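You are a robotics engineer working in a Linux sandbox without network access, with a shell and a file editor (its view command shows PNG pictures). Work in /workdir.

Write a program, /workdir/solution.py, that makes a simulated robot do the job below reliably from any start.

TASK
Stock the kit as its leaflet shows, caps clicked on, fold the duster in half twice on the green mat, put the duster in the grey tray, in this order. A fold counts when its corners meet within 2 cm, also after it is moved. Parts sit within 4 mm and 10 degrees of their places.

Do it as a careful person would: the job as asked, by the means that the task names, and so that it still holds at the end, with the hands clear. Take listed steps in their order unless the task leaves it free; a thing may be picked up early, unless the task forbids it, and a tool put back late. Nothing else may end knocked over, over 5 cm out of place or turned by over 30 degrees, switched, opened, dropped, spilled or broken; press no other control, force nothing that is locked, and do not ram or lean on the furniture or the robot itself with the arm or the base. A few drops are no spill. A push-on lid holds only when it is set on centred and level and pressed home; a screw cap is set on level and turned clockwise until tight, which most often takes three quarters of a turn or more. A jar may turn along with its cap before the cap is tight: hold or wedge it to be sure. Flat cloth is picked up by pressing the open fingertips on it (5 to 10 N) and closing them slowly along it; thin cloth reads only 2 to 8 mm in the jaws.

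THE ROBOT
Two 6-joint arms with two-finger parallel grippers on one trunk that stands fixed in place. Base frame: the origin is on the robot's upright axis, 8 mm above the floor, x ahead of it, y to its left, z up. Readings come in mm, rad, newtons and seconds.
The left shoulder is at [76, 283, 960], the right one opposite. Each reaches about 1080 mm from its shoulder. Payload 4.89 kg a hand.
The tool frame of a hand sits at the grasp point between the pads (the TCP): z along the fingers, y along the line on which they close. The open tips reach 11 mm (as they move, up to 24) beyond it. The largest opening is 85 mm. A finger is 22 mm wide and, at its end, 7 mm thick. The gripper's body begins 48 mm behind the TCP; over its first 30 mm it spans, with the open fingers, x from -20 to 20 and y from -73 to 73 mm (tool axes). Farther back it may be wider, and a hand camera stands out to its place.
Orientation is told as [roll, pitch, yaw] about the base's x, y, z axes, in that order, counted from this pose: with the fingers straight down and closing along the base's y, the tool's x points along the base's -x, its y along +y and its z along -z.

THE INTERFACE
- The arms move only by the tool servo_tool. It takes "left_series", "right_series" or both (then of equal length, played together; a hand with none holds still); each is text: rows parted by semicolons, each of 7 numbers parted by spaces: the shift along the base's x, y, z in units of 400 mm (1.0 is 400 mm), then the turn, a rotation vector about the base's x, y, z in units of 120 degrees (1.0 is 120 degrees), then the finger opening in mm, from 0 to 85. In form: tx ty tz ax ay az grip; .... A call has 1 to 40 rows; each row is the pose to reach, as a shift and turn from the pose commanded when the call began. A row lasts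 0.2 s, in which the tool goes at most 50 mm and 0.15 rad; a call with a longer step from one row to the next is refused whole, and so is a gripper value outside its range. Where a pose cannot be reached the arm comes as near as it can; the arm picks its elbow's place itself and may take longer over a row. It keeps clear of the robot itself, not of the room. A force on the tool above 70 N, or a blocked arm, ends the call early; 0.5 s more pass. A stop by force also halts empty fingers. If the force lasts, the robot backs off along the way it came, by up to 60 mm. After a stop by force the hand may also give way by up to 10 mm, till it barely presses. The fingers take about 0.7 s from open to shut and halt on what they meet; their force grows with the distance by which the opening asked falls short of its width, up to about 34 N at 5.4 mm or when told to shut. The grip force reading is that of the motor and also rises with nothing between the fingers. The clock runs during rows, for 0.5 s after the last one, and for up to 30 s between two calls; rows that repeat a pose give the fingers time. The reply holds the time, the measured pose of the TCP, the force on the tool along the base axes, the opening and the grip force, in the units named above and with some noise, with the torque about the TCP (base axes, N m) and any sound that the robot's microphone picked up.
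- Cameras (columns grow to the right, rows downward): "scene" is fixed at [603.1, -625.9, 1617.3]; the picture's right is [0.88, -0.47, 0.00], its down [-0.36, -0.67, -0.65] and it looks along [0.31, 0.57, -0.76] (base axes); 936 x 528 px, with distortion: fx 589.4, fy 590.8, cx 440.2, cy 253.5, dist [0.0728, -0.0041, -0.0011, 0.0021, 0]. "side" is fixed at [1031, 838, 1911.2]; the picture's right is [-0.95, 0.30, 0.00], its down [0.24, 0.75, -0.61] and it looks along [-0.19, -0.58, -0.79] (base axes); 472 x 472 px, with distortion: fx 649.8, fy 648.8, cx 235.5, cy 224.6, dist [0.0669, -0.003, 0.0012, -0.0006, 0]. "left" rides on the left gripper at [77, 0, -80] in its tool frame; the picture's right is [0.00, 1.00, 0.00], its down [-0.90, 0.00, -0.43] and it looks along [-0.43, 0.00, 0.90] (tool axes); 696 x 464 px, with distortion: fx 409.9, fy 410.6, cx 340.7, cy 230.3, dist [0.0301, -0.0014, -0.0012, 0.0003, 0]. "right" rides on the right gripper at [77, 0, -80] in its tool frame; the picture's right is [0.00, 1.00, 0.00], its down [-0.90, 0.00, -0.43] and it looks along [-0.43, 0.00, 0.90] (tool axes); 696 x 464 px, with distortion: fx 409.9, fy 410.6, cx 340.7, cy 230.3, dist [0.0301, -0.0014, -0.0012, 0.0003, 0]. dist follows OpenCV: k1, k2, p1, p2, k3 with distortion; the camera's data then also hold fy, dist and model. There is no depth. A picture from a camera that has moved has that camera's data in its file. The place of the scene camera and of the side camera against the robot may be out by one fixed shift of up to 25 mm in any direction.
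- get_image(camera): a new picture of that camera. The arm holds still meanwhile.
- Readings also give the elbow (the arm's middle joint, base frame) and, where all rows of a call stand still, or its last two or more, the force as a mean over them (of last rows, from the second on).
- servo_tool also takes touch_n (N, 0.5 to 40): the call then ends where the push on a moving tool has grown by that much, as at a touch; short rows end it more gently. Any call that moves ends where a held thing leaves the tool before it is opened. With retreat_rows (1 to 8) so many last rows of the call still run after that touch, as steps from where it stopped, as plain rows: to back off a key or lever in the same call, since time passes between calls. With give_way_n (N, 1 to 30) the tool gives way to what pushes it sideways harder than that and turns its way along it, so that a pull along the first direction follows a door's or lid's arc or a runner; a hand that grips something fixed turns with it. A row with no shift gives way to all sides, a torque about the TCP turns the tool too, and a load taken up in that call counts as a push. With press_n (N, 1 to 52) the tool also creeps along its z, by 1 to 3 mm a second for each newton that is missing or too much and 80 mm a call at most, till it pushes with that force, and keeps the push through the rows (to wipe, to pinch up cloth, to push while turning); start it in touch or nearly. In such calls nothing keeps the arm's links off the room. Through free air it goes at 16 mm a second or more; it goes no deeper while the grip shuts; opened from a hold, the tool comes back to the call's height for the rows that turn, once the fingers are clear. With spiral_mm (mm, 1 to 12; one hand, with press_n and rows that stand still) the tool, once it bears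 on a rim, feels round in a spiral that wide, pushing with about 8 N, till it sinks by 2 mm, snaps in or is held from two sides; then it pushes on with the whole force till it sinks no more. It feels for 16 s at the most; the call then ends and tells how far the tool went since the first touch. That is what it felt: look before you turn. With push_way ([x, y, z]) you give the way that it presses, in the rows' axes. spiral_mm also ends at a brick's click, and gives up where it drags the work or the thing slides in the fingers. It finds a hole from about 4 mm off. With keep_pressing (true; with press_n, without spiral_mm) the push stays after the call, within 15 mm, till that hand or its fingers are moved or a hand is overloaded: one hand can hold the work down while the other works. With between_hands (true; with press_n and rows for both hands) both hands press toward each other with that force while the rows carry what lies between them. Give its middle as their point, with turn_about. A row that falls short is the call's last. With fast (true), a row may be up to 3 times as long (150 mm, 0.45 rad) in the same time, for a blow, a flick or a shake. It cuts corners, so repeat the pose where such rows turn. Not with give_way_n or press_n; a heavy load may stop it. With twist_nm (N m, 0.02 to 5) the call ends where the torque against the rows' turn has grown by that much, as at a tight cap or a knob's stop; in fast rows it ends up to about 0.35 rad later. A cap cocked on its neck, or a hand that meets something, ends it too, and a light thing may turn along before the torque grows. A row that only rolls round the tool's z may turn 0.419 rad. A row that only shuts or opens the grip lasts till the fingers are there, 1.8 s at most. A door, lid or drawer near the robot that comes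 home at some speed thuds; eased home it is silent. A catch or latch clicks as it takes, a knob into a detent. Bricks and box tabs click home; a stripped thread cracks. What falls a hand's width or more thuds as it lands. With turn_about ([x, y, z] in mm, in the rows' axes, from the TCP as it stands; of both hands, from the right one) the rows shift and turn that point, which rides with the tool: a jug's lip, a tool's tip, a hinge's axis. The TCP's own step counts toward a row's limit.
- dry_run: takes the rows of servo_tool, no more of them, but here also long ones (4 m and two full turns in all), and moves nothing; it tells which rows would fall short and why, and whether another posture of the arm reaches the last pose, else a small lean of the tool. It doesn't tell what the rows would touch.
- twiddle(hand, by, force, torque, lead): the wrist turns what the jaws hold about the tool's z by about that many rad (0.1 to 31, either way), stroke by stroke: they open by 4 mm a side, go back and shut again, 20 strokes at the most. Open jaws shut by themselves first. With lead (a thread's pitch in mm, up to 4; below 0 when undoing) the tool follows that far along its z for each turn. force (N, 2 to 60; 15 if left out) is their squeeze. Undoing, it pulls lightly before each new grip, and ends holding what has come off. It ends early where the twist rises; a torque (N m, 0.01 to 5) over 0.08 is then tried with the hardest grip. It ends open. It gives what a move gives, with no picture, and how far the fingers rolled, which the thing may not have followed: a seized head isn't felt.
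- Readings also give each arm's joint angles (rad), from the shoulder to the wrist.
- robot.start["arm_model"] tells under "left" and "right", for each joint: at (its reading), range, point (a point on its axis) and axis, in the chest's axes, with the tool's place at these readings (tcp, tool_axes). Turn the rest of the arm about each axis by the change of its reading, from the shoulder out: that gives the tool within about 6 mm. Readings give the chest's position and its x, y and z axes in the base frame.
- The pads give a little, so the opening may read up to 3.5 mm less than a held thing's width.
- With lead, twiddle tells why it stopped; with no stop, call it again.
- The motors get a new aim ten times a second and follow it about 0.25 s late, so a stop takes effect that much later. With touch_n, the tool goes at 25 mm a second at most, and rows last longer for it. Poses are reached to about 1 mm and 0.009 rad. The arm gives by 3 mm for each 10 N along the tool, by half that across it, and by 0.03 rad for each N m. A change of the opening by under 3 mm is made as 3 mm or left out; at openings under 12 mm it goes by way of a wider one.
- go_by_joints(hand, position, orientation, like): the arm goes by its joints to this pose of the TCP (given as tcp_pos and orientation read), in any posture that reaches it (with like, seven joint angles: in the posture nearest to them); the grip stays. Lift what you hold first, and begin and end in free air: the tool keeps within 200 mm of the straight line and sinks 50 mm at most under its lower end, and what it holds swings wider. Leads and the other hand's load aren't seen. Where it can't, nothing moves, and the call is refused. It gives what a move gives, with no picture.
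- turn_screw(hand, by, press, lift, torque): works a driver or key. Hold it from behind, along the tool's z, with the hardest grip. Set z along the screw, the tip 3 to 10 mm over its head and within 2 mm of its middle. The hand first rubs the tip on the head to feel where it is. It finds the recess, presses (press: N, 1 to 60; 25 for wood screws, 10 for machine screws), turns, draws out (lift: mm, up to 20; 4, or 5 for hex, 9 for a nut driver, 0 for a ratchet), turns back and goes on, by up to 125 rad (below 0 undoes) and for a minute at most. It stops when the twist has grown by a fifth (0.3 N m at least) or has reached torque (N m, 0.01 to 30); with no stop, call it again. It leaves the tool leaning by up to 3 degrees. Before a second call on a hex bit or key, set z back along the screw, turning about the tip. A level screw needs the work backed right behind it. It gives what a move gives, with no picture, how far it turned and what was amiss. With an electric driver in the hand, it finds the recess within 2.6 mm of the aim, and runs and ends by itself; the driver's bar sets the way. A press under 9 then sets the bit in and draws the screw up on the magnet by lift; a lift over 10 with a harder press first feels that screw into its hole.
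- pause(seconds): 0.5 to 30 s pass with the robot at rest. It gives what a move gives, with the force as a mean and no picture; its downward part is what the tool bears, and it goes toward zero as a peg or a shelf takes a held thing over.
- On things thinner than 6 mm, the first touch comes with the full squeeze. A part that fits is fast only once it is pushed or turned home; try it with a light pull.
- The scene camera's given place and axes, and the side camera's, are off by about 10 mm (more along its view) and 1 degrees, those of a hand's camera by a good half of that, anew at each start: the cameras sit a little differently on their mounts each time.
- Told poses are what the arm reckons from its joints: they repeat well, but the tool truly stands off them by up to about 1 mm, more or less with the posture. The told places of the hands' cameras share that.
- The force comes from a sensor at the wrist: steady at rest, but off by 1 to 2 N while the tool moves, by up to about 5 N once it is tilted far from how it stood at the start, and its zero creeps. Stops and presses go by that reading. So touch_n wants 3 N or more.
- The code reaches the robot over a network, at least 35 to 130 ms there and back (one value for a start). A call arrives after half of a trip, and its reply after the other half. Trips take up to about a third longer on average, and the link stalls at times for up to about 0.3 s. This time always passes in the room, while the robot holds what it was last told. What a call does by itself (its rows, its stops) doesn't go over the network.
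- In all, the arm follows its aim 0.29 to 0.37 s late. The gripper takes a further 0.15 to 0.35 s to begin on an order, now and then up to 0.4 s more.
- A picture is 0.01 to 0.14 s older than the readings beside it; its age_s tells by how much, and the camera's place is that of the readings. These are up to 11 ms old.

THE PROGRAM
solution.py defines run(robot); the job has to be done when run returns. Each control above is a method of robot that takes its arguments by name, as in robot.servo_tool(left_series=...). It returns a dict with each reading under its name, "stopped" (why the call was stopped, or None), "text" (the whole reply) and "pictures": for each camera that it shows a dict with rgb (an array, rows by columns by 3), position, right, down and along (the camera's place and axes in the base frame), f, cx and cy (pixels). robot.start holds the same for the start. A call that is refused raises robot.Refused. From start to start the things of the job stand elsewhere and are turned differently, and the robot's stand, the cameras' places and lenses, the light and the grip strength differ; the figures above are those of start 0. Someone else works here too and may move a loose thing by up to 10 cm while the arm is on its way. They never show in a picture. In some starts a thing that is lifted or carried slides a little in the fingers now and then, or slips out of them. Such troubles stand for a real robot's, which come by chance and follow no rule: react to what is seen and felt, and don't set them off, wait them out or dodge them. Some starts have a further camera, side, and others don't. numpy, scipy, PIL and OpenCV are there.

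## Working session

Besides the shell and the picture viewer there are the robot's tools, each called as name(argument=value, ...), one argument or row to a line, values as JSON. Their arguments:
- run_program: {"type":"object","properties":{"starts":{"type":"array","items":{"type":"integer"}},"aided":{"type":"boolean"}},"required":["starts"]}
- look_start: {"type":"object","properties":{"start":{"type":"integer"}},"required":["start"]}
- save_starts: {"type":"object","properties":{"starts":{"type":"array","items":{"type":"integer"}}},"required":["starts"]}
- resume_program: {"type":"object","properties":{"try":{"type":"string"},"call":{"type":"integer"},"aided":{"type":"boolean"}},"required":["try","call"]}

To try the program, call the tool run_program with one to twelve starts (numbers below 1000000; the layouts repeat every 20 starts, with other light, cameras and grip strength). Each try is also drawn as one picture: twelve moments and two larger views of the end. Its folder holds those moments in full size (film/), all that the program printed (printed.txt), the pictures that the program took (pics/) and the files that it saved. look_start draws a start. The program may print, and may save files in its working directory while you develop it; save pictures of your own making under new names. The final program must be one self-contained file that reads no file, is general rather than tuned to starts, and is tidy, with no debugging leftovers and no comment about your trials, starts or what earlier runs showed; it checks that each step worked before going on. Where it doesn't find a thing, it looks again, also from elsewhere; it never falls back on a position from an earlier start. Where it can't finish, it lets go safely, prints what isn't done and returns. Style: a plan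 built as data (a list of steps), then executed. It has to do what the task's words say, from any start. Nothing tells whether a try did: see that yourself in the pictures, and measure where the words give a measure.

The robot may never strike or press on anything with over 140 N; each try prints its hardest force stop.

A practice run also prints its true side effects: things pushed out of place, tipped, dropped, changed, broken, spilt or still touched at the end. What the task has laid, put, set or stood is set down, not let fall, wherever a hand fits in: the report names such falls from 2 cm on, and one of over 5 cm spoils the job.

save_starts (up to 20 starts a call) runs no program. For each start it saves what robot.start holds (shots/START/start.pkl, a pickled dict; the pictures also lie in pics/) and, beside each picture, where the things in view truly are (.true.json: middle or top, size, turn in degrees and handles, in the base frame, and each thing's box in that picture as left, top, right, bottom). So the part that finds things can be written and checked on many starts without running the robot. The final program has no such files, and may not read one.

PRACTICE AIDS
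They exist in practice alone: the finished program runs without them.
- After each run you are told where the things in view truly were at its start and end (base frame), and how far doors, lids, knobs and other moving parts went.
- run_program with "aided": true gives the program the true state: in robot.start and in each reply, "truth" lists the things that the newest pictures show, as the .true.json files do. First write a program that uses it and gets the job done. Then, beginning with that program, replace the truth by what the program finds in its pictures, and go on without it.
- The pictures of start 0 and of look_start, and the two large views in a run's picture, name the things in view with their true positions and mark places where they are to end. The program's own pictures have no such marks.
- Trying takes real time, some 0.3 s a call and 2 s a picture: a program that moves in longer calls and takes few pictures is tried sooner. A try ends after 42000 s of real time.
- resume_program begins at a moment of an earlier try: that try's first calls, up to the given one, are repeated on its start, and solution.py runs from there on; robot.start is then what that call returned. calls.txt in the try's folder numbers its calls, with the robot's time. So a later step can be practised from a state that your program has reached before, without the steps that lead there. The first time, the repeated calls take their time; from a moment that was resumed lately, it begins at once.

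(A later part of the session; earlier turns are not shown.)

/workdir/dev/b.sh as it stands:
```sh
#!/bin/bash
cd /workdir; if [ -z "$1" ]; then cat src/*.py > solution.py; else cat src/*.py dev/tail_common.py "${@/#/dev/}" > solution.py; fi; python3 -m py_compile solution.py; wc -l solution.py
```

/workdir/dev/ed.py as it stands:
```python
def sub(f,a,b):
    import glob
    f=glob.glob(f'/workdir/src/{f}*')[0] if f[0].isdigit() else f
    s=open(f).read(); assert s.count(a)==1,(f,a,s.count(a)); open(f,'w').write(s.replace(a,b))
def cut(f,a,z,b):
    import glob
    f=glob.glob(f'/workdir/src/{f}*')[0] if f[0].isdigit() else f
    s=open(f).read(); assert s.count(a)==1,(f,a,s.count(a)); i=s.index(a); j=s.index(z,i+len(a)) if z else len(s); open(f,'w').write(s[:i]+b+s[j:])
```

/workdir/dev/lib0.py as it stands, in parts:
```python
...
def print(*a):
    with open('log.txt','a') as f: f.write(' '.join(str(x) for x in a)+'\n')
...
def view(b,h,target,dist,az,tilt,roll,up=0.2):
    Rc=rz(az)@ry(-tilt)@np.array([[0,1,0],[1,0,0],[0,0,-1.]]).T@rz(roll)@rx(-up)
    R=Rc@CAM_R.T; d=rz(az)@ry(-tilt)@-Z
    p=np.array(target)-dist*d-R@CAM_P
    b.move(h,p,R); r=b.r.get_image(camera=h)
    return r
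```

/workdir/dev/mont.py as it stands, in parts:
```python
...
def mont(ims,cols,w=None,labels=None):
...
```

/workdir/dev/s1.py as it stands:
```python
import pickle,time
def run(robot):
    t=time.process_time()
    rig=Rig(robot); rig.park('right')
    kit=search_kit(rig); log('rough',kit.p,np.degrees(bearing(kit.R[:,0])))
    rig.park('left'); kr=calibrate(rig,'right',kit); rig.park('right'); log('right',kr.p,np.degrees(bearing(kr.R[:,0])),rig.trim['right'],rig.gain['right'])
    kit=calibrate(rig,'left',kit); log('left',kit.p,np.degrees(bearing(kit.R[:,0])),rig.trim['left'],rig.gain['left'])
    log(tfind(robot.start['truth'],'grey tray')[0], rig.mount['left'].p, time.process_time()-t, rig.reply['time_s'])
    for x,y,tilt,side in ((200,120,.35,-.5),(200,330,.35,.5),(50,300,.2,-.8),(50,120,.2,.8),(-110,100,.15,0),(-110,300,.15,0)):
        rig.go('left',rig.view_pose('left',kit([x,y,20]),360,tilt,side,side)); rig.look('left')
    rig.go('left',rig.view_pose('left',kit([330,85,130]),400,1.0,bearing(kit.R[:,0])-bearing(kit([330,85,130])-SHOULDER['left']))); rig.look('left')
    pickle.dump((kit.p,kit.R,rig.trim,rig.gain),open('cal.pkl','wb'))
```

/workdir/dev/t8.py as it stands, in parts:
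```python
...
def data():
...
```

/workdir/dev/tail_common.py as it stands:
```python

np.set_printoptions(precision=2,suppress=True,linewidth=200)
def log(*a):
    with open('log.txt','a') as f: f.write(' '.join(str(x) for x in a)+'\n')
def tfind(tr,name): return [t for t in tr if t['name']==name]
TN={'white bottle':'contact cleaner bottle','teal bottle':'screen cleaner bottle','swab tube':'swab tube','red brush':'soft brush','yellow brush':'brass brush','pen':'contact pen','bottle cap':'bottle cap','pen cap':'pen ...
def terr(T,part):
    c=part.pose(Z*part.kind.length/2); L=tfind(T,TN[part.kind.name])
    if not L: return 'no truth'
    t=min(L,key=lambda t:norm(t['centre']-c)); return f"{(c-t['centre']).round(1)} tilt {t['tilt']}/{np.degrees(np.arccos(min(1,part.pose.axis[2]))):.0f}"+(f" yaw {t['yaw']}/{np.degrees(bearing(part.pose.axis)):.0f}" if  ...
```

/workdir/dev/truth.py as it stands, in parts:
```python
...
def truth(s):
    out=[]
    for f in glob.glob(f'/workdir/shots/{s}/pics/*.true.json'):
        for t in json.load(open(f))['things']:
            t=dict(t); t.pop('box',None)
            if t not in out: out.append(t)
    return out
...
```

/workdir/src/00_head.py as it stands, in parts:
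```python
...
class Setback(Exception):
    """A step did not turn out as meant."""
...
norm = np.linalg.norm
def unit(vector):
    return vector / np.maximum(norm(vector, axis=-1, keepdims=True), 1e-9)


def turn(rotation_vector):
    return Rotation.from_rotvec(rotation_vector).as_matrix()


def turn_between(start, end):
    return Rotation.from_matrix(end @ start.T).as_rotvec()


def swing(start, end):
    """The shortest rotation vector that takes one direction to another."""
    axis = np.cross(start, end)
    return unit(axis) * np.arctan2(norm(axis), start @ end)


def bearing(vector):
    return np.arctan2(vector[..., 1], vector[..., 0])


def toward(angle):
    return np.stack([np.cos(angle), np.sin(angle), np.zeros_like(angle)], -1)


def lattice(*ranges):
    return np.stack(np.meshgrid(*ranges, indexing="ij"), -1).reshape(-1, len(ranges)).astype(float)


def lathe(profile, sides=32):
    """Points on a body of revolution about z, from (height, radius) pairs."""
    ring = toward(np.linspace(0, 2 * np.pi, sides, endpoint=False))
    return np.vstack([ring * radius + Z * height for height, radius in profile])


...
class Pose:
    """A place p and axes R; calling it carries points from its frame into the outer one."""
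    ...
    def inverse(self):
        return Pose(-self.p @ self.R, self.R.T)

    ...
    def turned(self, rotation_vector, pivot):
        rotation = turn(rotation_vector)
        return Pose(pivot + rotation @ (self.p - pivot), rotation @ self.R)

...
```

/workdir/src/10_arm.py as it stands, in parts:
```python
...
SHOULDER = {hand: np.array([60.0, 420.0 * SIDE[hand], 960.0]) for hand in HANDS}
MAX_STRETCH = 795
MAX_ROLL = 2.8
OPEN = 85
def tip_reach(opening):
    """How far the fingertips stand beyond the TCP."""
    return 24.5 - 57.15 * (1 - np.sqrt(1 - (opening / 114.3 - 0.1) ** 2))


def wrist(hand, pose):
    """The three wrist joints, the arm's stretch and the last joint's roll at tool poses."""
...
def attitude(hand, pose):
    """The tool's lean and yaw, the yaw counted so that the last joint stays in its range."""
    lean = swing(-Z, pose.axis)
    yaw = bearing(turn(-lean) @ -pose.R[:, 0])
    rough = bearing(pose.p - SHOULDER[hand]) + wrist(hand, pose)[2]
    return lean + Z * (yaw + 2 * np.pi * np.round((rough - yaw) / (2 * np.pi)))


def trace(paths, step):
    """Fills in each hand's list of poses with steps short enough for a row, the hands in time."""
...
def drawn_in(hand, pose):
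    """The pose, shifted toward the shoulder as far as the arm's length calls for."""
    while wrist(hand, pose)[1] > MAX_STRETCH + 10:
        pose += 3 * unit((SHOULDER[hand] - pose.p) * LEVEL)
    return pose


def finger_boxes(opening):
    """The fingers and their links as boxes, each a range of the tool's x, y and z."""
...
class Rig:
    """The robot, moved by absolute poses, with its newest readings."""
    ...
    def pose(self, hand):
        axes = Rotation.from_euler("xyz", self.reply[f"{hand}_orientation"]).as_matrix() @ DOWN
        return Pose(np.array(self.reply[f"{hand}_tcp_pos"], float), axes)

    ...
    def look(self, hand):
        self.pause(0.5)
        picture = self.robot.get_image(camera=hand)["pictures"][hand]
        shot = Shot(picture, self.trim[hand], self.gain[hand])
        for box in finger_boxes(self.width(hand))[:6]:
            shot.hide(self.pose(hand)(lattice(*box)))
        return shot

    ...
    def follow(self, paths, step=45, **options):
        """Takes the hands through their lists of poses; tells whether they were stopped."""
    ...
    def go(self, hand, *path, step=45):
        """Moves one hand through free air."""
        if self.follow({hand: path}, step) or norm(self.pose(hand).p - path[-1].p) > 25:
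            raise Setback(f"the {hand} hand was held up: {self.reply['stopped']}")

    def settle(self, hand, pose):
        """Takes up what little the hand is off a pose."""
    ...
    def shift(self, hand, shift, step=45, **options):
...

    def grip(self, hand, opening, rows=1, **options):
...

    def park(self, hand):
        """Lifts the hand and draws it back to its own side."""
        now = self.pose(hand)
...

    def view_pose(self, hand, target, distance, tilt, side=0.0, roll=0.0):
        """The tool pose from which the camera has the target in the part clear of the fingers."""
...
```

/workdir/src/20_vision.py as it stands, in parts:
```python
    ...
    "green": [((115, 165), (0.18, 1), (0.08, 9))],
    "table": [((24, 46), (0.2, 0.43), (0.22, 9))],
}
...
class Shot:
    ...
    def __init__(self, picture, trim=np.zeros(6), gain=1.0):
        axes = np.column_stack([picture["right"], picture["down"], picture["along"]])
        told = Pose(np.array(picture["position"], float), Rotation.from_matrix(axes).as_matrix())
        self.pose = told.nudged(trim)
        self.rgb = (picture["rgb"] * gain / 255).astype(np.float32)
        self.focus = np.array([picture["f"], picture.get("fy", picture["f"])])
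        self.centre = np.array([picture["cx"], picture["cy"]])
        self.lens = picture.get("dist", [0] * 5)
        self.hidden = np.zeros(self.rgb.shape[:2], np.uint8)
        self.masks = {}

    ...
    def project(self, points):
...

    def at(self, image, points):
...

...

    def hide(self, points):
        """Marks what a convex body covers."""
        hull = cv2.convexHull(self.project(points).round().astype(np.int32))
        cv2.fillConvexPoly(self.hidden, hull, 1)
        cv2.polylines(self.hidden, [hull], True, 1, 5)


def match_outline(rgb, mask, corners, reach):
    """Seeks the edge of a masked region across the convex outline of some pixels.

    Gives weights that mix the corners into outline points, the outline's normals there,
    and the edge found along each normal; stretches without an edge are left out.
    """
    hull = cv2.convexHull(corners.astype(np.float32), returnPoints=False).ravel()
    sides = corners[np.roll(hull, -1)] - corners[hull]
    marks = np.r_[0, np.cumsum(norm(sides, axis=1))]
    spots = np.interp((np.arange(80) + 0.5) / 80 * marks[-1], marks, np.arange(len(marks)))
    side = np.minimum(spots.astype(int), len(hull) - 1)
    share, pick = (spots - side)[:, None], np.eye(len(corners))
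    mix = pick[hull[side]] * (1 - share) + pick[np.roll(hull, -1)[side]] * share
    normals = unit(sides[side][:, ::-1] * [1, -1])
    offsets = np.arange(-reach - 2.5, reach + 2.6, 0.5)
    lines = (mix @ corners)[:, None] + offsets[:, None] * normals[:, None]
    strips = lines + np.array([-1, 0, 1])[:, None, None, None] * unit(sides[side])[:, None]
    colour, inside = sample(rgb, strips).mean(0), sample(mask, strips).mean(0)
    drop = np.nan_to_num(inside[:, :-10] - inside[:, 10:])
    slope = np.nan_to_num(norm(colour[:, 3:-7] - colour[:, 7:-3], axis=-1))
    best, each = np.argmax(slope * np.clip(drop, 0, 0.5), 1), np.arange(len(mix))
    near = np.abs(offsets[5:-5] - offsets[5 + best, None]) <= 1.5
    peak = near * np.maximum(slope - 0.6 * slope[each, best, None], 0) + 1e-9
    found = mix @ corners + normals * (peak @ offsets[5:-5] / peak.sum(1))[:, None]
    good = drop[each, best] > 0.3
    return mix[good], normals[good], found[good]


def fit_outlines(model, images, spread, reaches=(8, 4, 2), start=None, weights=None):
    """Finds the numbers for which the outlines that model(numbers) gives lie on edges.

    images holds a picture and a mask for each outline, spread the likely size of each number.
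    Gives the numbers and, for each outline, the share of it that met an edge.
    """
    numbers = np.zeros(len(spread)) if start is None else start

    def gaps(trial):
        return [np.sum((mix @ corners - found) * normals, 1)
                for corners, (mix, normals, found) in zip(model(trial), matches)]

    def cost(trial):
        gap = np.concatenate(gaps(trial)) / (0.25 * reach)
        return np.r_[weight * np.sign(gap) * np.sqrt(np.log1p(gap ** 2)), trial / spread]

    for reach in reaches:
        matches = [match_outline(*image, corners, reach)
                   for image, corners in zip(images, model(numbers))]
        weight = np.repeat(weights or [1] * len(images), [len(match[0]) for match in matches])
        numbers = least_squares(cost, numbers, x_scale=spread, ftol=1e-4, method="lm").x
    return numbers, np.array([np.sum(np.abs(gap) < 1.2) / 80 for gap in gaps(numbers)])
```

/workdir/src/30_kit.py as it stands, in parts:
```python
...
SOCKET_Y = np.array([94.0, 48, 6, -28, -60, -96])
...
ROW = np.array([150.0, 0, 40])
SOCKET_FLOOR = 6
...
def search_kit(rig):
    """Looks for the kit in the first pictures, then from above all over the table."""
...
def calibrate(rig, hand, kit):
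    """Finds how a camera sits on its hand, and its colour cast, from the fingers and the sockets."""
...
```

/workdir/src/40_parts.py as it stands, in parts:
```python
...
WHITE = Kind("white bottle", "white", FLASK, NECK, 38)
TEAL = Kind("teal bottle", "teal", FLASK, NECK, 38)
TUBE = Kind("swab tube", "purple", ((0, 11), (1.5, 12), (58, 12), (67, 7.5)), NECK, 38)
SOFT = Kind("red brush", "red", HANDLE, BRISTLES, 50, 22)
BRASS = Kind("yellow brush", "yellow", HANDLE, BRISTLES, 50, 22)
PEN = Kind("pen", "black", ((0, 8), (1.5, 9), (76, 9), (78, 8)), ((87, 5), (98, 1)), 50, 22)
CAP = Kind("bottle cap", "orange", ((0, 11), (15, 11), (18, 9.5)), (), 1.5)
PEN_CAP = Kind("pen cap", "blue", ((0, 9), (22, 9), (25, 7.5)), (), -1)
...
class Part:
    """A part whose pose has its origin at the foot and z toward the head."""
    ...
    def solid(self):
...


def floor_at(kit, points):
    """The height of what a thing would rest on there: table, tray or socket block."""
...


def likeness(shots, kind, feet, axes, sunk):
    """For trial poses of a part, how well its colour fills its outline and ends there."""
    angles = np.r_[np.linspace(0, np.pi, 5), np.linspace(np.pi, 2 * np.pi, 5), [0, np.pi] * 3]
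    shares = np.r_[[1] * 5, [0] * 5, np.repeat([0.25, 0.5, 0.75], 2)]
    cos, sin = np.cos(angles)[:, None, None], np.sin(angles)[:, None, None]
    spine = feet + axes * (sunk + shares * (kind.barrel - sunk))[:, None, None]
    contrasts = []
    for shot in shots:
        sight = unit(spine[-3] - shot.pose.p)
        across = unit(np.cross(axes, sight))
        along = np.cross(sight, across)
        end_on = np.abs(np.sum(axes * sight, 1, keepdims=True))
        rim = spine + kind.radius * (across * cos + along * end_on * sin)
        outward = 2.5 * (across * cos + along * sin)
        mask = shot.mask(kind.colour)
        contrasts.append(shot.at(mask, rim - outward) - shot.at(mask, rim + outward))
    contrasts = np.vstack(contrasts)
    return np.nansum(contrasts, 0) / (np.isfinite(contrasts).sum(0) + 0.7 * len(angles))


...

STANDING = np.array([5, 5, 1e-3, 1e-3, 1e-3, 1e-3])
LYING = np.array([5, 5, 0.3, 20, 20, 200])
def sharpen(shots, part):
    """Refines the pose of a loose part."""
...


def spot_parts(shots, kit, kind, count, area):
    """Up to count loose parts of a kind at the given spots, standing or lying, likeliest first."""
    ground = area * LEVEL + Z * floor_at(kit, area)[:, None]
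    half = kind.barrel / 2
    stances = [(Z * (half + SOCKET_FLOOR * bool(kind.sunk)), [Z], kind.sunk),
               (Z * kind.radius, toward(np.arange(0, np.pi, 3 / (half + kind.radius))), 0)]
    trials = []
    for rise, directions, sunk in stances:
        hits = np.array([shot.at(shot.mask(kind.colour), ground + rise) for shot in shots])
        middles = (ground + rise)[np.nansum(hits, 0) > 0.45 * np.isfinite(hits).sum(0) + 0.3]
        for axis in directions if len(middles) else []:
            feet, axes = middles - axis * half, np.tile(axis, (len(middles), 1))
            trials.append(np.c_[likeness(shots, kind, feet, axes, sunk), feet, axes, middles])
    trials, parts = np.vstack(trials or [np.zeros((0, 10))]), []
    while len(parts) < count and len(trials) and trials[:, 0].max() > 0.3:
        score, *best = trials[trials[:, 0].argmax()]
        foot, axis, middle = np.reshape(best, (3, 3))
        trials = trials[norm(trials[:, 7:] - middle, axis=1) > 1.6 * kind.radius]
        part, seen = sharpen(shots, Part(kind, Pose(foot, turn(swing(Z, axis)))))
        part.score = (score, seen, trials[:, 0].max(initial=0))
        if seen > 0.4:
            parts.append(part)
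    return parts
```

```bash
cd /workdir && python3 - <<'E'
import sys; sys.path.insert(0,'dev')
from ed import *
cut('40','def likeness','STANDING =','''def likeness(shots, kind, feet, axis, sunk):
    """For trial places of a part, how well its colour fills its outline and ends there."""
    spots = [(share, angle) for share in (0, 0.25, 0.5, 0.75, 1) for angle in (0, np.pi)]
    spots += [(0, -np.pi * k / 4) for k in (1, 2, 3)]
    spots += [] if kind.head else [(1, np.pi * k / 4) for k in (1, 2, 3)]
    shares, angles = np.array(spots).T[..., None, None]
    spine = feet + axis * (sunk + shares * (kind.barrel - sunk))
    contrasts = []
    for shot in shots:
        sight = unit(spine[4] - shot.pose.p)
        across = unit(np.cross(axis, sight))
        across, along = across * np.cos(angles), np.cross(sight, across) * np.sin(angles)
        rim = spine + kind.radius * (across + along * np.abs(sight @ axis)[:, None])
        mask, outward = shot.mask(kind.colour), 2.5 * (across + along)
        contrasts.append(shot.at(mask, rim - outward) - shot.at(mask, rim + outward))
    contrasts = np.vstack(contrasts)
    return np.nansum(contrasts, 0) / (np.isfinite(contrasts).sum(0) + 0.7 * len(spots))


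def body_images(shots, part):
    """Each picture with the mask of a part's body, less what its own head may cover."""
    head = part.pose(lathe([(part.kind.body[-1][0], 6), *part.kind.head]))
    return [(shot.rgb, np.where(shot.cover(head) & bool(part.kind.head), np.nan,
                                shot.mask(part.kind.colour))) for shot in shots]


def refine(shots, part, sunk, spread, reaches=(8, 4, 2)):
    """The part moved onto its outline in the pictures, and the share of the outline that fits."""
    body = lathe([(max(height, sunk), radius) for height, radius in part.kind.body])

    def pose_at(numbers):
        return part.pose.turned(numbers[3:] / 1000, part.middle) + numbers[:3]

    numbers, seen = fit_outlines(
        lambda numbers: [shot.project(pose_at(numbers)(body)) for shot in shots],
        body_images(shots, part), spread, reaches)
    return Part(part.kind, pose_at(numbers)), seen.max()


''')
sub('40','''            feet, axes = middles - axis * half, np.tile(axis, (len(middles), 1))
            trials.append(np.c_[likeness(shots, kind, feet, axes, sunk), feet, axes, middles])''','''            feet, axes = middles - axis * half, np.tile(axis, (len(middles), 1))
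            trials.append(np.c_[likeness(shots, kind, feet, axis, sunk), feet, axes, middles])''')
cut('20','    def hide(self','def match_outline','''    def cover(self, points):
        """The pixels that a convex body covers, and a narrow border."""
        hull = cv2.convexHull(self.project(points).round().astype(np.int32))
        covered = cv2.fillConvexPoly(np.zeros(self.hidden.shape, np.uint8), hull, 1)
        return cv2.polylines(covered, [hull], True, 1, 3) > 0


''')
sub('20','np.zeros(self.rgb.shape[:2], np.uint8)','np.zeros(self.rgb.shape[:2], bool)')
sub('10','shot.hide(self.pose(hand)(lattice(*box)))','shot.hidden |= shot.cover(self.pose(hand)(lattice(*box)))')
E
cat > src/50_plan.py <<'E'
# ------------------------------------------------------------------------ obstacles and grasps

def hand_points(opening):
    """Points all over the hand and its camera, in the tool's frame."""
    housings = [((-56, -30), (-18, 18), (-122, -85)), ((62, 102), (-22, 22), (-120, -82)),
                ((38, 62), (-10, 10), (-130, -108))]
    points = [lathe([(-height, 38) for height in range(104, 243, 12)], 24)]
    for index, box in enumerate(finger_boxes(opening) + housings):
        spacing = 4 if index < 4 else 9
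        grid = lattice(*(np.linspace(a, b, 2 + int(abs(b - a) / spacing)) for a, b in box))
        points.append(grid[((grid == grid.min(0)) | (grid == grid.max(0))).any(1)])
    return np.vstack(points)


WRIST_SHELL = lathe([(-62, 0), (-57, 25), (-44, 44), (-25, 57), (0, 62)], 16)


def arm_points(hand, pose, local):
    """The hand's points at a pose, with the undersides of the wrist joints."""
    return np.vstack([pose(local), *(joint + WRIST_SHELL for joint in wrist(hand, pose)[0])])


def disc(radius):
    return cv2.getStructuringElement(cv2.MORPH_ELLIPSE, (2 * radius + 1,) * 2)


def opened(mask, radius):
    """The mask without its pieces narrower than a disc."""
    return cv2.morphologyEx(mask.astype(np.uint8), cv2.MORPH_OPEN, disc(radius)) > 0


class Relief:
    """Heights over the table, in cells of 1 mm laid out along the kit's axes."""
    XS, YS = np.arange(-300, 520), np.arange(-300, 620)

    def __init__(self, frame, heights=None):
        self.frame = frame
        self.heights = np.zeros((len(self.XS), len(self.YS)), np.uint8) if heights is None else heights

    def cells(self, points):
        cells = (self.frame.inverse(points)[:, :2] - [self.XS[0], self.YS[0]]).round()
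        return np.clip(cells, 0, np.subtract(self.heights.shape, 1)).astype(np.int32)

    def footprint(self, points):
        hull = cv2.convexHull(np.ascontiguousarray(self.cells(points)[:, ::-1]))
        return cv2.fillConvexPoly(np.zeros_like(self.heights), hull, 1)

    def add(self, points):
        height = np.uint8(np.clip(points[:, 2].max() - self.frame.p[2], 0, 255))
        self.heights = np.maximum(self.heights, self.footprint(points) * height)

    def widened(self, margin):
        return Relief(self.frame, cv2.dilate(self.heights, disc(margin)))

    def depth(self, points):
        """How deep the deepest of the points lies; below zero where all are clear."""
        return np.max(self.heights[tuple(self.cells(points).T)] + self.frame.p[2] - points[:, 2])


def known_relief(kit, parts):
    """The kit and the given parts."""
    relief = Relief(kit)
    for box in (((118, 182), (-120, 120), [ROW[2]]), ((-118, -109), (-120, 120), [27]),
                ((109, 118), (-120, 120), [27]), ((-118, 118), (112, 120), [27]),
                ((-118, 118), (-120, -112), [27])):
        relief.add(kit(lattice(*box)))
    for part in parts:
        profile = part.kind.body + part.kind.head
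        for piece in zip(profile) if part.upright else [profile]:
            relief.add(part.pose(lathe(piece)))
    return relief


def clutter_relief(shots, kit, parts):
    """Other things, from where no picture shows bare table: low, large, or the leaning leaflet."""
    relief = Relief(kit)
    ground = kit(lattice(relief.XS[::2], relief.YS[::2], [0])).reshape(len(relief.XS) // 2, -1, 3)

    def views(*colours):
        return np.array([shot.at(sum(map(shot.mask, colours)), ground) for shot in shots])

    bare = views("table", "green", "pink")
    covered = np.isfinite(bare).any(0) & ~np.any([opened(view > 0.5, 1) for view in bare], 0)
    covered &= np.cumsum(np.any([opened(view > 0.9, 4) for view in bare], 0), 0) > 0
    for own in (kit(lattice([-125, 205], [-128, 126], [0])), *(part.solid() for part in parts)):
        covered &= relief.footprint(own)[::2, ::2] == 0
    low, large = opened(covered, 4), opened(covered, 20)
    paper = large & (np.cumsum(large & opened((views("white") > 0.5).any(0), 3), 0) > 0)
    heights = np.maximum(low * 32, np.where(paper, 4 * np.cumsum(large, 0), 110 * large))
    heights = np.pad(np.minimum(heights, 255)[1:-1, 1:-1], 1).astype(np.uint8)
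    return Relief(kit, heights.repeat(2, 0).repeat(2, 1))


E
dev/b.sh s1.py; cat > dev/t9.py <<'E'
from t8 import *
mount=Pose(np.array([77.1,-.6,-80.9]),np.array([[0,1,0],[-0.9026,0,-0.4305],[-0.4305,0,0.9026]]).T)
ims=[]
for s,kit,shots in data():
    for sh in shots:
        for b in finger_boxes(85)[:6]: sh.hidden|=sh.cover((sh.pose@mount.inverse)(lattice(*b)))
    area=kit(lattice(np.arange(-220,400,2),np.arange(-150,470,2),[0])); T=truth(s); A=[]
    for k,n in ((WHITE,1),(TEAL,1),(TUBE,1),(SOFT,1),(BRASS,1),(PEN,1),(CAP,3),(PEN_CAP,1)):
        t=time.time(); P=spot_parts(shots,kit,k,n+(k in(WHITE,PEN)),area); A+=P[:n]
        if k in (WHITE,TEAL,TUBE,PEN): print(s,k.name,f'{time.time()-t:.1f}s',*[f'{np.array(p.score)} {terr(T,p)} |' for p in P])
    t=time.time(); c=clutter_relief(shots,kit,A); print(time.time()-t); k=known_relief(kit,A)
    ims.append(np.dstack([np.clip(c.heights*1.+60*(c.heights>0),0,255),k.heights*2,c.heights]).astype(np.uint8))
cv2.imwrite('/workdir/v/a.png',mont(ims,3,600))
E
python3 dev/t9.py
```

```text
741 solution.py
1 white bottle 3.5s [0.51 0.99 0.43] [ 1.4 -0.4 -0.7] tilt 0/0 | [0.43 0.42 0.43] [412.5 -76.9 -24.8] tilt 0/91 |
1 teal bottle 0.2s [0.42 0.54 0.  ] [-0.1 -0.6 -0.7] tilt 0/0 |
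1 swab tube 0.2s [0.49 0.62 0.16] [ 1.8 -1.9 -0.7] tilt 0/0 |
1 pen 0.7s [0.67 0.68 0.34] [-0.6 -1.9 -0.7] tilt 0/0 |
0.2123558521270752
8 white bottle 3.6s [0.46 1.   0.42] [ 1.4  0.2 -0.7] tilt 0/0 | [0.39 0.41 0.38] [ 295.7 -471.2  -25.3] tilt 0/92 |
8 teal bottle 0.2s
8 swab tube 0.2s [0.45 0.51 0.17] [ 3.5  0.9 -0.7] tilt 0/0 |
8 pen 0.9s [0.6  0.61 0.33] [ 0.2 -1.6 -0.7] tilt 0/0 |
0.20215654373168945
12 white bottle 3.6s [0.55 0.88 0.47] [ 0.4  0.1 -1. ] tilt 0/0 | [0.47 0.41 0.46] [ 369.8 -136.   -24.1] tilt 0/90 |
12 teal bottle 0.2s [0.35 0.6  0.22] [ 0.5 -0.2 -1. ] tilt 0/0 |
12 swab tube 0.2s [0.53 1.   0.19] [ 0.8 -0.2 -1. ] tilt 0/0 |
12 pen 0.8s [0.81 0.68 0.34] [-0.3 -0.4 -1. ] tilt 0/0 |
0.19582915306091309
4 white bottle 3.2s [0.58 0.79 0.47] [ 0.5  1.5 -3.4] tilt 0/0 | [0.36 0.41 0.36] [211.  -69.9 -27.5] tilt 0/91 |
4 teal bottle 0.2s [0.36 0.85 0.23] [-0.2  1.2 -3.4] tilt 0/0 |
4 swab tube 0.2s [0.42 0.44 0.11] [-0.7  0.3 -3.4] tilt 0/0 |
4 pen 0.8s [0.68 0.69 0.34] [-0.6  0.3 -3.4] tilt 0/0 |
0.2008838653564453
18 white bottle 2.8s [0.59 0.62 0.44] [ 0.3  1.8 -1.2] tilt 0/0 | [0.44 0.42 0.43] [324.6 -98.8 -25.3] tilt 0/91 |
18 teal bottle 0.2s [0.31 0.41 0.  ] [ 1.5  1.6 -1.2] tilt 0/0 |
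18 swab tube 0.2s [0.6  0.79 0.2 ] [ 2.3  2.6 -1.2] tilt 0/0 |
18 pen 0.9s [0.7  0.69 0.36] [ 0.1  1.6 -1.2] tilt 0/0 |
0.20276427268981934
```

View /workdir/v/a.png

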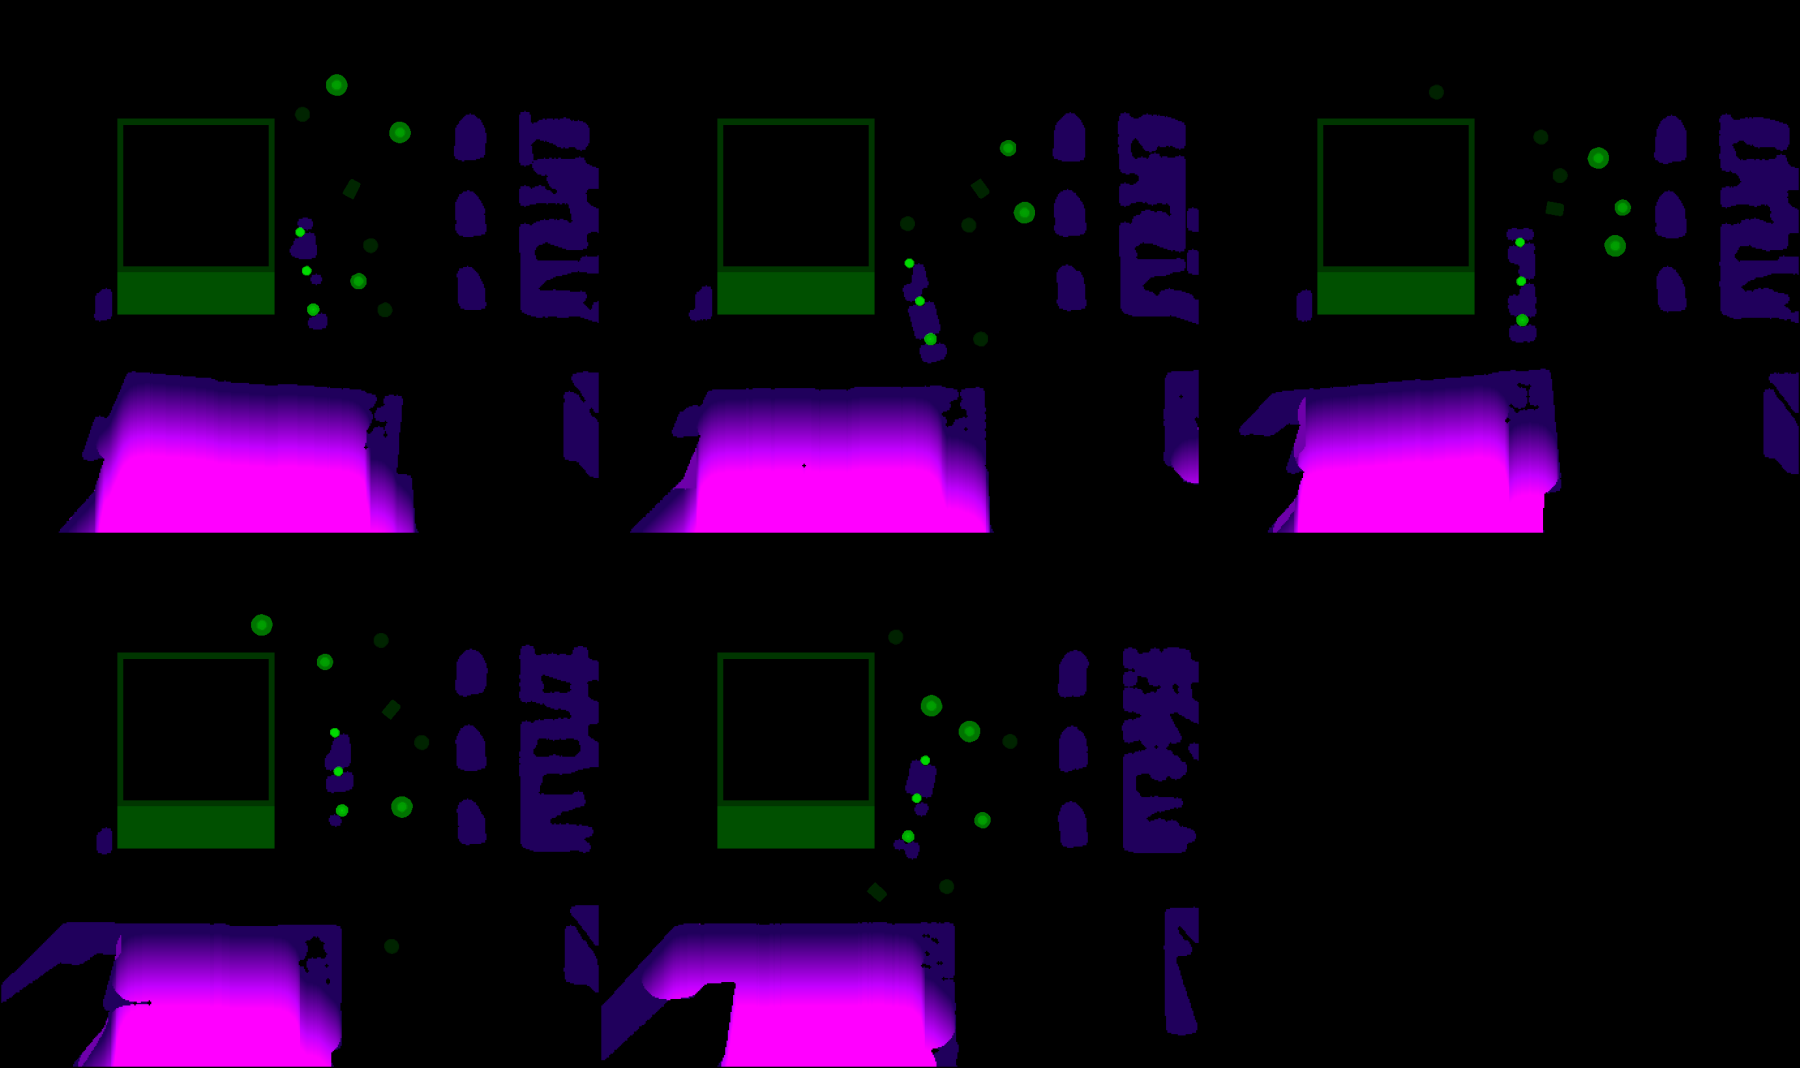

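```bash
cd /workdir && python3 - <<'E'
import sys; sys.path.insert(0,'dev')
from ed import *
sub('20','''    return mix[good], normals[good], found[good]''','''    return mix[good], normals[good], found[good], np.isfinite(inside.sum(1)) | good''')
sub('20','''    and the edge found along each normal; stretches without an edge are left out.''','''    the edge found along each normal, and which points of the outline were in view.''')
sub('20','(mix, normals, found) in zip','(mix, normals, found, _) in zip')
sub('20','''    return numbers, np.array([np.sum(np.abs(gap) < 1.2) / 80 for gap in gaps(numbers)])''','''    return numbers, np.array([np.sum(np.abs(gap) < 1.2) / max(match[3].sum(), 30)
                              for gap, match in zip(gaps(numbers), matches)])''')
sub('20','"table": [((24, 46), (0.2, 0.43), (0.22, 9))]','"table": [((28, 46), (0.2, 0.43), (0.22, 9))]')
cut('40','        contrasts.append(shot.at(mask, rim','    contrasts = np.vstack','''        rays, top = rim + outward - shot.pose.p, spine[8] - shot.pose.p
        slope = rays @ axis + 1e-9
        behind_top = norm(rays * (top @ axis / slope)[..., None] - top, axis=-1) < kind.radius + 1
        contrast = shot.at(mask, rim - outward) - shot.at(mask, rim + outward)
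        contrasts.append(np.where(behind_top, np.nan, contrast))
''')
cut('40','    trials, parts = np.vstack',None,'''    trials, found = np.vstack(trials or [np.zeros((0, 10))]), []
    while len(found) < count + 3 and trials[:, 0].max(initial=0) > 0.22:
        score, *best = trials[trials[:, 0].argmax()]
        foot, axis, middle = np.reshape(best, (3, 3))
        trials = trials[norm(trials[:, 7:] - middle, axis=1) > 1.8 * kind.radius]
        part, seen = sharpen(shots, Part(kind, Pose(foot, turn(swing(Z, axis)))))
        part.score = (score, seen)
        found.append((score * seen, part))
    return [part for merit, part in sorted(found, key=lambda item: -item[0])[:count] if merit > 0.2]


''')
sub('50','''            relief.add(part.pose(lathe(piece)))
    return relief
''','''            relief.add(part.pose(lathe(piece)))
    return relief
''')
sub('50','low, large = opened(covered, 4), opened(covered, 20)','low = opened(covered, 4)\n    large = opened(~opened(~low, 8), 20)')
sub('50','''    return Relief(kit, heights.repeat(2, 0).repeat(2, 1))

''','''    relief = Relief(kit, heights.repeat(2, 0).repeat(2, 1))
    held = [part.pose.p for part in parts if part.kind.sunk and part.upright
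            and floor_at(kit, part.pose.p) == kit.p[2]]
    if len(held) > 1:
        block = lattice([-26, 26], [-23, 23], [24]) @ turn(Z * bearing(held[0] - held[-1])).T
        relief.add(np.vstack([foot + block for foot in held]))
    return relief


class Room:
    """What the left arm has to keep clear of."""

    def __init__(self, kit, parts, clutter):
        known = known_relief(kit, parts)
        self.layers = [(known.widened(margin), price)
                       for margin, price in ((1, np.inf), (4, 8), (8, 3), (15, 1))]
        self.layers += [(clutter.widened(margin), price) for margin, price in ((2, 15), (15, 3))]

    def price(self, pose, local):
        points = arm_points("left", pose, local)
        return sum(price for relief, price in self.layers if relief.depth(points) > 0)

    def lift_needed(self, points):
        return max(relief.depth(points) for relief, _ in self.layers) + 15


@dataclass
class Grasp:
    """A part's pose in the tool's frame, and the tool's poses where it takes and leaves it."""
    price: float
    hold: Pose
    take: Pose
    leave: Pose


def tool_axes(axis, pitched):
    """The tool's axes that close level across a part, held at that pitch, and point down enough."""
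    if abs(axis[2]) > 0.95:
        closing = unit(np.cross(axis, toward(np.radians(np.arange(0, 360, 10)))))
    else:
        closing = unit(np.cross(axis, [Z, -Z]))
    axes = np.stack([np.cross(closing, axis), closing, 0 * closing + axis], -1) @ pitched.T
    return axes[axes[:, 2, 2] < -0.5]


def hold_pose(kind, pitched, ups):
    """Where a part sits in the fingers, so that their tips clear what it rests on at both ends."""
    tip, axis = tip_reach(2 * kind.radius), pitched[:, 2]
    corners = np.array([[-11, 0, tip], [11, 0, tip]])
    centre, along = Z * (tip - 10), kind.barrel / 2
    for up in sorted(ups, key=lambda up: abs(up @ axis)):
        above = np.max((centre - corners) @ up)
        if abs(up @ axis) < 0.95:
            centre = centre - up * max(0, above - kind.radius + 1.5)
        else:
            along = kind.keep_free + above if up @ axis > 0 else kind.length - 1.5 - above
    return Pose(centre - axis * along, pitched)


def cheapest(room, axes, foot, hold, local, bound):
    """Of the tool poses with those axes that have the part at foot, the best one and its price."""
    poses = Pose(foot - axes @ hold.p, axes)
    _, stretch, roll = wrist("left", poses)
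    stretch = np.maximum(stretch, wrist("left", poses + Z * 110)[1] - 8)
    prices = 6 * np.arccos(np.minimum(-axes[:, 2, 2], 1)) ** 2 + 0.5 * np.abs(roll)
    prices += np.maximum(stretch - 760, 0) / 35
    prices[(stretch > MAX_STRETCH) | (np.abs(roll) > MAX_ROLL)] = np.inf
    best = np.inf, None
    for index in np.argsort(prices):
        if prices[index] >= min(best[0], bound):
            break
        pose = Pose(poses.p[index], axes[index])
        price = prices[index] + room.price(pose, local)
        best = (price, pose) if price < best[0] else best
    return best


def plan_grasp(room, part, goal, room_at_goal):
    """The grasp with the most room and least lean that brings a part to the goal, or None."""
    best = Grasp(np.inf, None, None, None)
    wide, narrow = (hand_points(2 * part.kind.radius + play) for play in (TAKE_PLAY, LEAVE_PLAY))
    for pitch in sorted(np.radians(np.arange(-180, 180, 5)), key=abs):
        pitched = turn(Y * (np.pi - pitch))
        takes, leaves = tool_axes(part.pose.axis, pitched), tool_axes(goal.axis, pitched)
        if len(takes) and len(leaves):
            hold = hold_pose(part.kind, pitched, [takes[0, 2], leaves[0, 2]])
            first, take = cheapest(room, takes, part.pose.p, hold, wide, best.price)
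            if first < best.price:
                second, leave = cheapest(room_at_goal, leaves, goal.p, hold, narrow, best.price - first)
                best = min(best, Grasp(first + second, hold, take, leave), key=lambda grasp: grasp.price)
    return best if best.hold else None

''')
sub('50','def hand_points','TAKE_PLAY, LEAVE_PLAY = 12, 6\n\n\ndef hand_points')
sub('50','''    return np.vstack([pose(local), *(joint''','''    points = pose(local) - 8 * Z * (local[:, 2:] < -30)
    return np.vstack([points, *(joint''')
E
cat > src/60_bench.py <<'E'
# ---------------------------------------------------------------------------------- stocking

STOCK = {WHITE: 1, TEAL: 1, TUBE: 1, SOFT: 1, BRASS: 1, PEN: 1, CAP: 3, PEN_CAP: 1}
CAP_SEAT = {CAP: 64, PEN_CAP: 77}
SURVEY_VIEWS = [(200, 100, 0.35, -0.5), (200, 330, 0.35, 0.5), (20, 330, 0.35, 1.0),
                (-150, 300, 0.25, 0.6), (-150, 100, 0.3, -0.6), (20, 120, 0.35, -0.8)]


class Bench:
    """The kit and its parts as last seen, and the left hand's work on them."""

    def __init__(self, rig, kit):
        self.rig, self.kit = rig, kit
        self.loose, self.fitted = [], []
        self.clutter = Relief(kit)

    def room(self, *without):
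        parts = [part for part in self.loose + self.fitted if part not in without]
        return Room(self.kit, parts, self.clutter)

    def travel(self, room, goal, load=np.zeros((0, 3))):
        """Rises as far as the way calls for, crosses over and comes down to the goal."""
        now = self.rig.pose("left")
        local = np.vstack([hand_points(self.rig.opening["left"]), load])
        level = max(pose.p[2] + room.lift_needed(arm_points("left", pose, local))
                    for pose in trace({"left": [now, goal]}, 15)["left"])
        above = [pose + Z * (level - pose.p[2]) for pose in (now, goal) if level > pose.p[2] + 1]
        self.rig.go("left", *(drawn_in("left", pose) for pose in above), goal, step=35)

    def look_at(self, target, *view):
        room, pose = self.room(), self.rig.view_pose("left", target, *view)
        lift = room.lift_needed(arm_points("left", pose, hand_points(self.rig.opening["left"])))
        self.travel(room, drawn_in("left", pose + Z * max(lift, 0)))
        return self.rig.look("left")

    def survey(self):
        """Finds the loose parts and whatever else stands about."""
        self.rig.opening["left"] = OPEN
        shots = [self.look_at(self.kit([x, y, 20]), 380, tilt, side, side)
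                 for x, y, tilt, side in SURVEY_VIEWS]
        area = self.kit(lattice(np.arange(-220, 400, 2), np.arange(-150, 470, 2), [0]))
        self.loose = [part for kind, count in STOCK.items()
                      for part in spot_parts(shots, self.kit, kind, count, area)]
        self.clutter = clutter_relief(shots, self.kit, self.loose)

    def socket(self, index):
        return Pose(self.kit([ROW[0], SOCKET_Y[index], SOCKET_FLOOR]), self.kit.R)

    def take(self, part, grasp):
        """Looks once more from close by, closes on the part and checks that it is in the jaws."""
        rig, width = self.rig, 2 * part.kind.radius
        rig.opening["left"] = width + TAKE_PLAY
        self.travel(self.room(), grasp.take + -75 * grasp.take.axis)
        seen, fit = sharpen([rig.look("left")], part)
        log('  seen', part.kind.name, round(fit, 2), seen.pose.p - part.pose.p, terr(rig.reply['truth'], seen))
        if fit < 0.5:
            raise Setback(f"the {part.kind.name} is not where it was")
        take = seen.pose @ part.pose.inverse @ grasp.take
        if rig.follow({"left": [take + -60 * take.axis, take]}, touch_n=6):
            log('  touched', rig.pose('left').p - take.p)
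        rig.settle("left", take)
        rig.grip("left", width - 6)
        return rig.pose("left").inverse @ take @ grasp.hold


E
cat >> dev/tail_common.py <<'E'
def brief(r,h='left'):
    extra=[l for l in r['text'].split('\n') if not l.startswith(('left','right','chest','time_s'))]
    return f"t={r['time_s']} p={r[h+'_tcp_pos']} F={r[h+'_ft_force']} w={r[h+'_gripper_width']} gf={r[h+'_gripper_force']} {extra}".replace('changed by as much as was asked','..')
E
cat > dev/s3.py <<'E'
import pickle,time
def run(robot):
    rig=Rig(robot); rig.park('right')
    kit=calibrate(rig,'left',search_kit(rig)); log('left',kit.p,np.degrees(bearing(kit.R[:,0])),rig.trim['left'],rig.gain['left'],tfind(robot.start['truth'],'grey tray')[0]['top'])
    pickle.dump((kit.p,kit.R,rig.trim,rig.gain),open('cal.pkl','wb'))
    b=Bench(rig,kit); b.survey()
    for p in b.loose: log(p.kind.name,np.array(p.score),terr(robot.start['truth'],p))
    for kind,i in ((WHITE,0),(TEAL,1),(TUBE,2),(CAP,0),(CAP,1),(CAP,2),(SOFT,3),(BRASS,4),(PEN,5)):
        part=[p for p in b.loose if p.kind is kind][0]; goal=b.socket(i)+Z*CAP_SEAT.get(kind,0); base=b.fitted[i] if kind is CAP else None
        t=time.process_time(); g=plan_grasp(b.room(part),part,goal,b.room(part,base))
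        log(kind.name,'price',round(g.price,1),attitude('left',g.take),attitude('left',g.leave),round(time.process_time()-t,1))
        hold=b.take(part,g); b.loose.remove(part); held=lambda: terr(rig.reply['truth'],Part(kind,rig.pose('left')@hold))
        log('  took',brief(rig.reply),held())
        leave=g.leave@g.hold@hold.inverse; load=Part(kind,hold).solid(); entry=16 if kind is CAP else 34
        b.travel(b.room(),leave+Z*(entry+50),load); rig.look('left'); log('  over',brief(rig.reply),held())
        rig.go('left',leave+Z*(entry+5)); rig.settle('left',leave+Z*(entry+5)); log('  off',rig.pose('left').p-leave.p,turn_between(leave.R,rig.pose('left').R)*1000)
        rig.shift('left',-Z*(entry+9),touch_n=5); log('  down',rig.pose('left').p-leave.p,brief(rig.reply),held())
        if kind is CAP:
            for f in (15,30,45):
                rig.grip('left',rig.opening['left'],6,press_n=f,push_way=[0,0,-1]); log('  press',rig.pose('left').p-leave.p,brief(rig.reply),held())
                if 'click' in rig.reply['text']: break
        elif rig.pose('left').p[2]-leave.p[2]>4:
            rig.grip('left',rig.opening['left'],6,press_n=10,push_way=[0,0,-1],spiral_mm=5); log('  spiral',rig.pose('left').p-leave.p,brief(rig.reply),held())
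        rig.look('left')
        rig.grip('left',2*kind.radius+LEAVE_PLAY); rig.shift('left',-60*leave.axis); b.fitted.append(Part(kind,goal)); rig.look('left')
        log('  left',terr(rig.reply['truth'],b.fitted[-1]),brief(rig.reply))
    part=b.loose[0]; rig.opening['left']=85
    for k in (0,1):
        side=(bearing(part.pose.axis)+k*np.pi-bearing(part.middle-SHOULDER['left'])+np.pi)%(2*np.pi)-np.pi
        b.look_at(part.middle,200,.6,side,side)
E
dev/b.sh s3.py; python3 dev/t9.py | grep -E "white|teal"
```

```text
926 solution.py
1 white bottle 4.9s [0.51 0.99] [ 1.4 -0.4 -0.7] tilt 0/0 | [0.4  0.67] [408.   31.9 -24.3] tilt 0/89 |
1 teal bottle 0.2s [0.42 0.61] [-0.1 -0.6 -0.7] tilt 0/0 |
8 white bottle 4.1s [0.49 1.  ] [ 1.4  0.2 -0.7] tilt 0/0 | [0.47 0.65] [ 290.2 -465.3  -24.5] tilt 0/89 |
8 teal bottle 0.3s
12 white bottle 4.7s [0.55 0.99] [ 0.4  0.1 -1. ] tilt 0/0 | [0.47 0.8 ] [ 369.8 -136.   -24.1] tilt 0/90 |
12 teal bottle 0.2s [0.35 0.63] [ 0.5 -0.2 -1. ] tilt 0/0 |
4 white bottle 3.9s [0.58 0.91] [ 0.5  1.5 -3.4] tilt 0/0 | [0.47 0.77] [ 233.2 -170.4  -26.7] tilt 0/90 |
4 teal bottle 0.3s [0.28 0.85] [-0.2  1.2 -3.4] tilt 0/0 |
18 white bottle 3.8s [0.59 0.74] [ 0.3  1.8 -1.2] tilt 0/0 | [0.43 0.6 ] [ 330.4 -131.3  -25. ] tilt 0/91 |
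18 teal bottle 0.3s
```

run_program(
  starts=[13,3],
  aided=true,
)

```text
start 13: the program crashed; ended at 123 s after 72 calls; force stops 0; side effects: none; picture: runs/018_start13/film.png
truly, at the start (base frame, mm): contact cleaner bottle middle [957.0, 414.0, 766.0], turned 115.0 degrees; screen cleaner bottle middle [807.0, 367.0, 766.0], turned -23.0 degrees; swab tube middle [1098.0, 319.0, 766.0], turned -154.0 degrees; soft brush middle [945.0, 252.0, 784.0], turned -97.0 degrees; brass brush middle [1004.0, 245.0, 784.0], turned -97.0 degrees; contact pen middle [1064.0, 237.0, 781.0], turned -97.0 degrees; bottle cap middle [914.0, 328.0, 735.0], turned 20.0 degrees; bottle cap middle [781.0, 437.0, 735.0], turned 105.0 degrees; bottle cap middle [789.0, 284.0, 735.0], turned -23.0 degrees; pen cap middle [1016.0, 309.0, 735.0], turned -173.0 degrees; duster middle [845.0, -266.0, 728.0], its own corners [[677.0, -105.0, 728.0], [675.0, -432.0, 727.0], [1011.0, -421.0, 728.0], [1010.0, -119.0, 727.0]], 97% lying open; green mat top [846.0, -266.0, 727.0], turned -100.0 degrees; grey tray top [846.0, 100.0, 730.0], turned -100.0 degrees; small microphone middle [831.0, 525.0, 741.0], turned -103.0 degrees; spare battery pack middle [837.0, 645.0, 769.0], turned -100.0 degrees
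truly, at the end (base frame, mm): contact cleaner bottle middle [1004.0, 168.0, 774.0], turned 107.0 degrees; screen cleaner bottle middle [997.0, 120.0, 774.0], turned -2.0 degrees; swab tube middle [1098.0, 319.0, 766.0], turned -154.0 degrees; soft brush middle [945.0, 252.0, 784.0], turned -97.0 degrees; brass brush middle [1004.0, 245.0, 784.0], turned -97.0 degrees; contact pen middle [1064.0, 237.0, 781.0], turned -97.0 degrees; bottle cap middle [914.0, 328.0, 735.0], turned 20.0 degrees; bottle cap middle [781.0, 437.0, 735.0], turned 105.0 degrees; bottle cap middle [789.0, 284.0, 735.0], turned -23.0 degrees; pen cap middle [1016.0, 309.0, 735.0], turned -173.0 degrees; duster middle [845.0, -266.0, 728.0], its own corners [[677.0, -105.0, 728.0], [675.0, -432.0, 727.0], [1011.0, -421.0, 728.0], [1010.0, -119.0, 727.0]], 97% lying open; green mat top [846.0, -266.0, 727.0], turned -100.0 degrees; grey tray top [840.0, 99.0, 730.0], turned -99.0 degrees; cleaning kit middle [872.0, 93.0, 746.0], turned -99.0 degrees; brush holder middle [1004.0, 245.0, 740.0], turned -97.0 degrees; cleaning kit leaflet middle [1221.0, 108.0, 859.0], turned -101.0 degrees
Traceback (most recent call last):
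  File "solution.py", line 907, in run
    log(kind.name,'price',round(g.price,1),attitude('left',g.take),attitude('left',g.leave),round(time.process_time()-t,1))
                                ^^^^^^^
AttributeError: 'NoneType' object has no attribute 'price'

start 3: the program ran to its end; ended at 360 s after 245 calls; force stops 0; side effects: none; picture: runs/018_start3/film.png
truly, at the start (base frame, mm): contact cleaner bottle middle [672.0, 282.0, 779.0], turned -55.0 degrees; screen cleaner bottle middle [850.0, 323.0, 779.0], turned 23.0 degrees; swab tube middle [835.0, 204.0, 779.0], turned -166.0 degrees; soft brush middle [767.0, 159.0, 797.0], turned -101.0 degrees; brass brush middle [826.0, 148.0, 797.0], turned -101.0 degrees; contact pen middle [885.0, 137.0, 794.0], turned -101.0 degrees; bottle cap middle [530.0, 245.0, 748.0], turned -75.0 degrees; bottle cap middle [705.0, 203.0, 748.0], turned -37.0 degrees; bottle cap middle [718.0, 327.0, 748.0], turned 9.0 degrees; pen cap middle [578.0, 196.0, 748.0], turned 5.0 degrees; duster middle [636.0, -323.0, 742.0], its own corners [[477.0, -153.0, 741.0], [458.0, -480.0, 741.0], [793.0, -486.0, 741.0], [808.0, -185.0, 741.0]], 96% lying open; green mat top [628.0, -344.0, 740.0], turned -102.0 degrees; grey tray top [636.0, 22.0, 743.0], turned -102.0 degrees; small microphone middle [741.0, 424.0, 754.0], turned -100.0 degrees; small microphone middle [632.0, 447.0, 754.0], turned -105.0 degrees; brush holder middle [826.0, 148.0, 753.0], turned -101.0 degrees
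truly, at the end (base frame, mm): contact cleaner bottle middle [801.0, 86.0, 787.0], turned -114.0 degrees; screen cleaner bottle middle [792.0, 42.0, 787.0], turned -62.0 degrees; swab tube middle [783.0, 0.0, 787.0], turned 32.0 degrees; soft brush middle [776.0, -34.0, 799.0], turned 168.0 degrees; brass brush middle [770.0, -64.0, 799.0], turned 156.0 degrees; contact pen middle [762.0, -99.0, 796.0], turned -21.0 degrees; bottle cap middle [783.0, 0.0, 824.0], turned -150.0 degrees; bottle cap middle [792.0, 42.0, 824.0], turned -106.0 degrees; bottle cap middle [801.0, 86.0, 824.0], turned -43.0 degrees; pen cap middle [578.0, 196.0, 748.0], turned 5.0 degrees; duster middle [636.0, -323.0, 742.0], its own corners [[477.0, -153.0, 741.0], [458.0, -480.0, 741.0], [793.0, -486.0, 741.0], [808.0, -185.0, 741.0]], 96% lying open; green mat top [628.0, -344.0, 740.0], turned -102.0 degrees; grey tray top [634.0, 25.0, 743.0], turned -102.0 degrees; brush holder middle [826.0, 148.0, 753.0], turned -101.0 degrees; cleaning kit middle [666.0, 18.0, 759.0], turned -102.0 degrees; small microphone middle [741.0, 424.0, 754.0], turned -100.0 degrees
```

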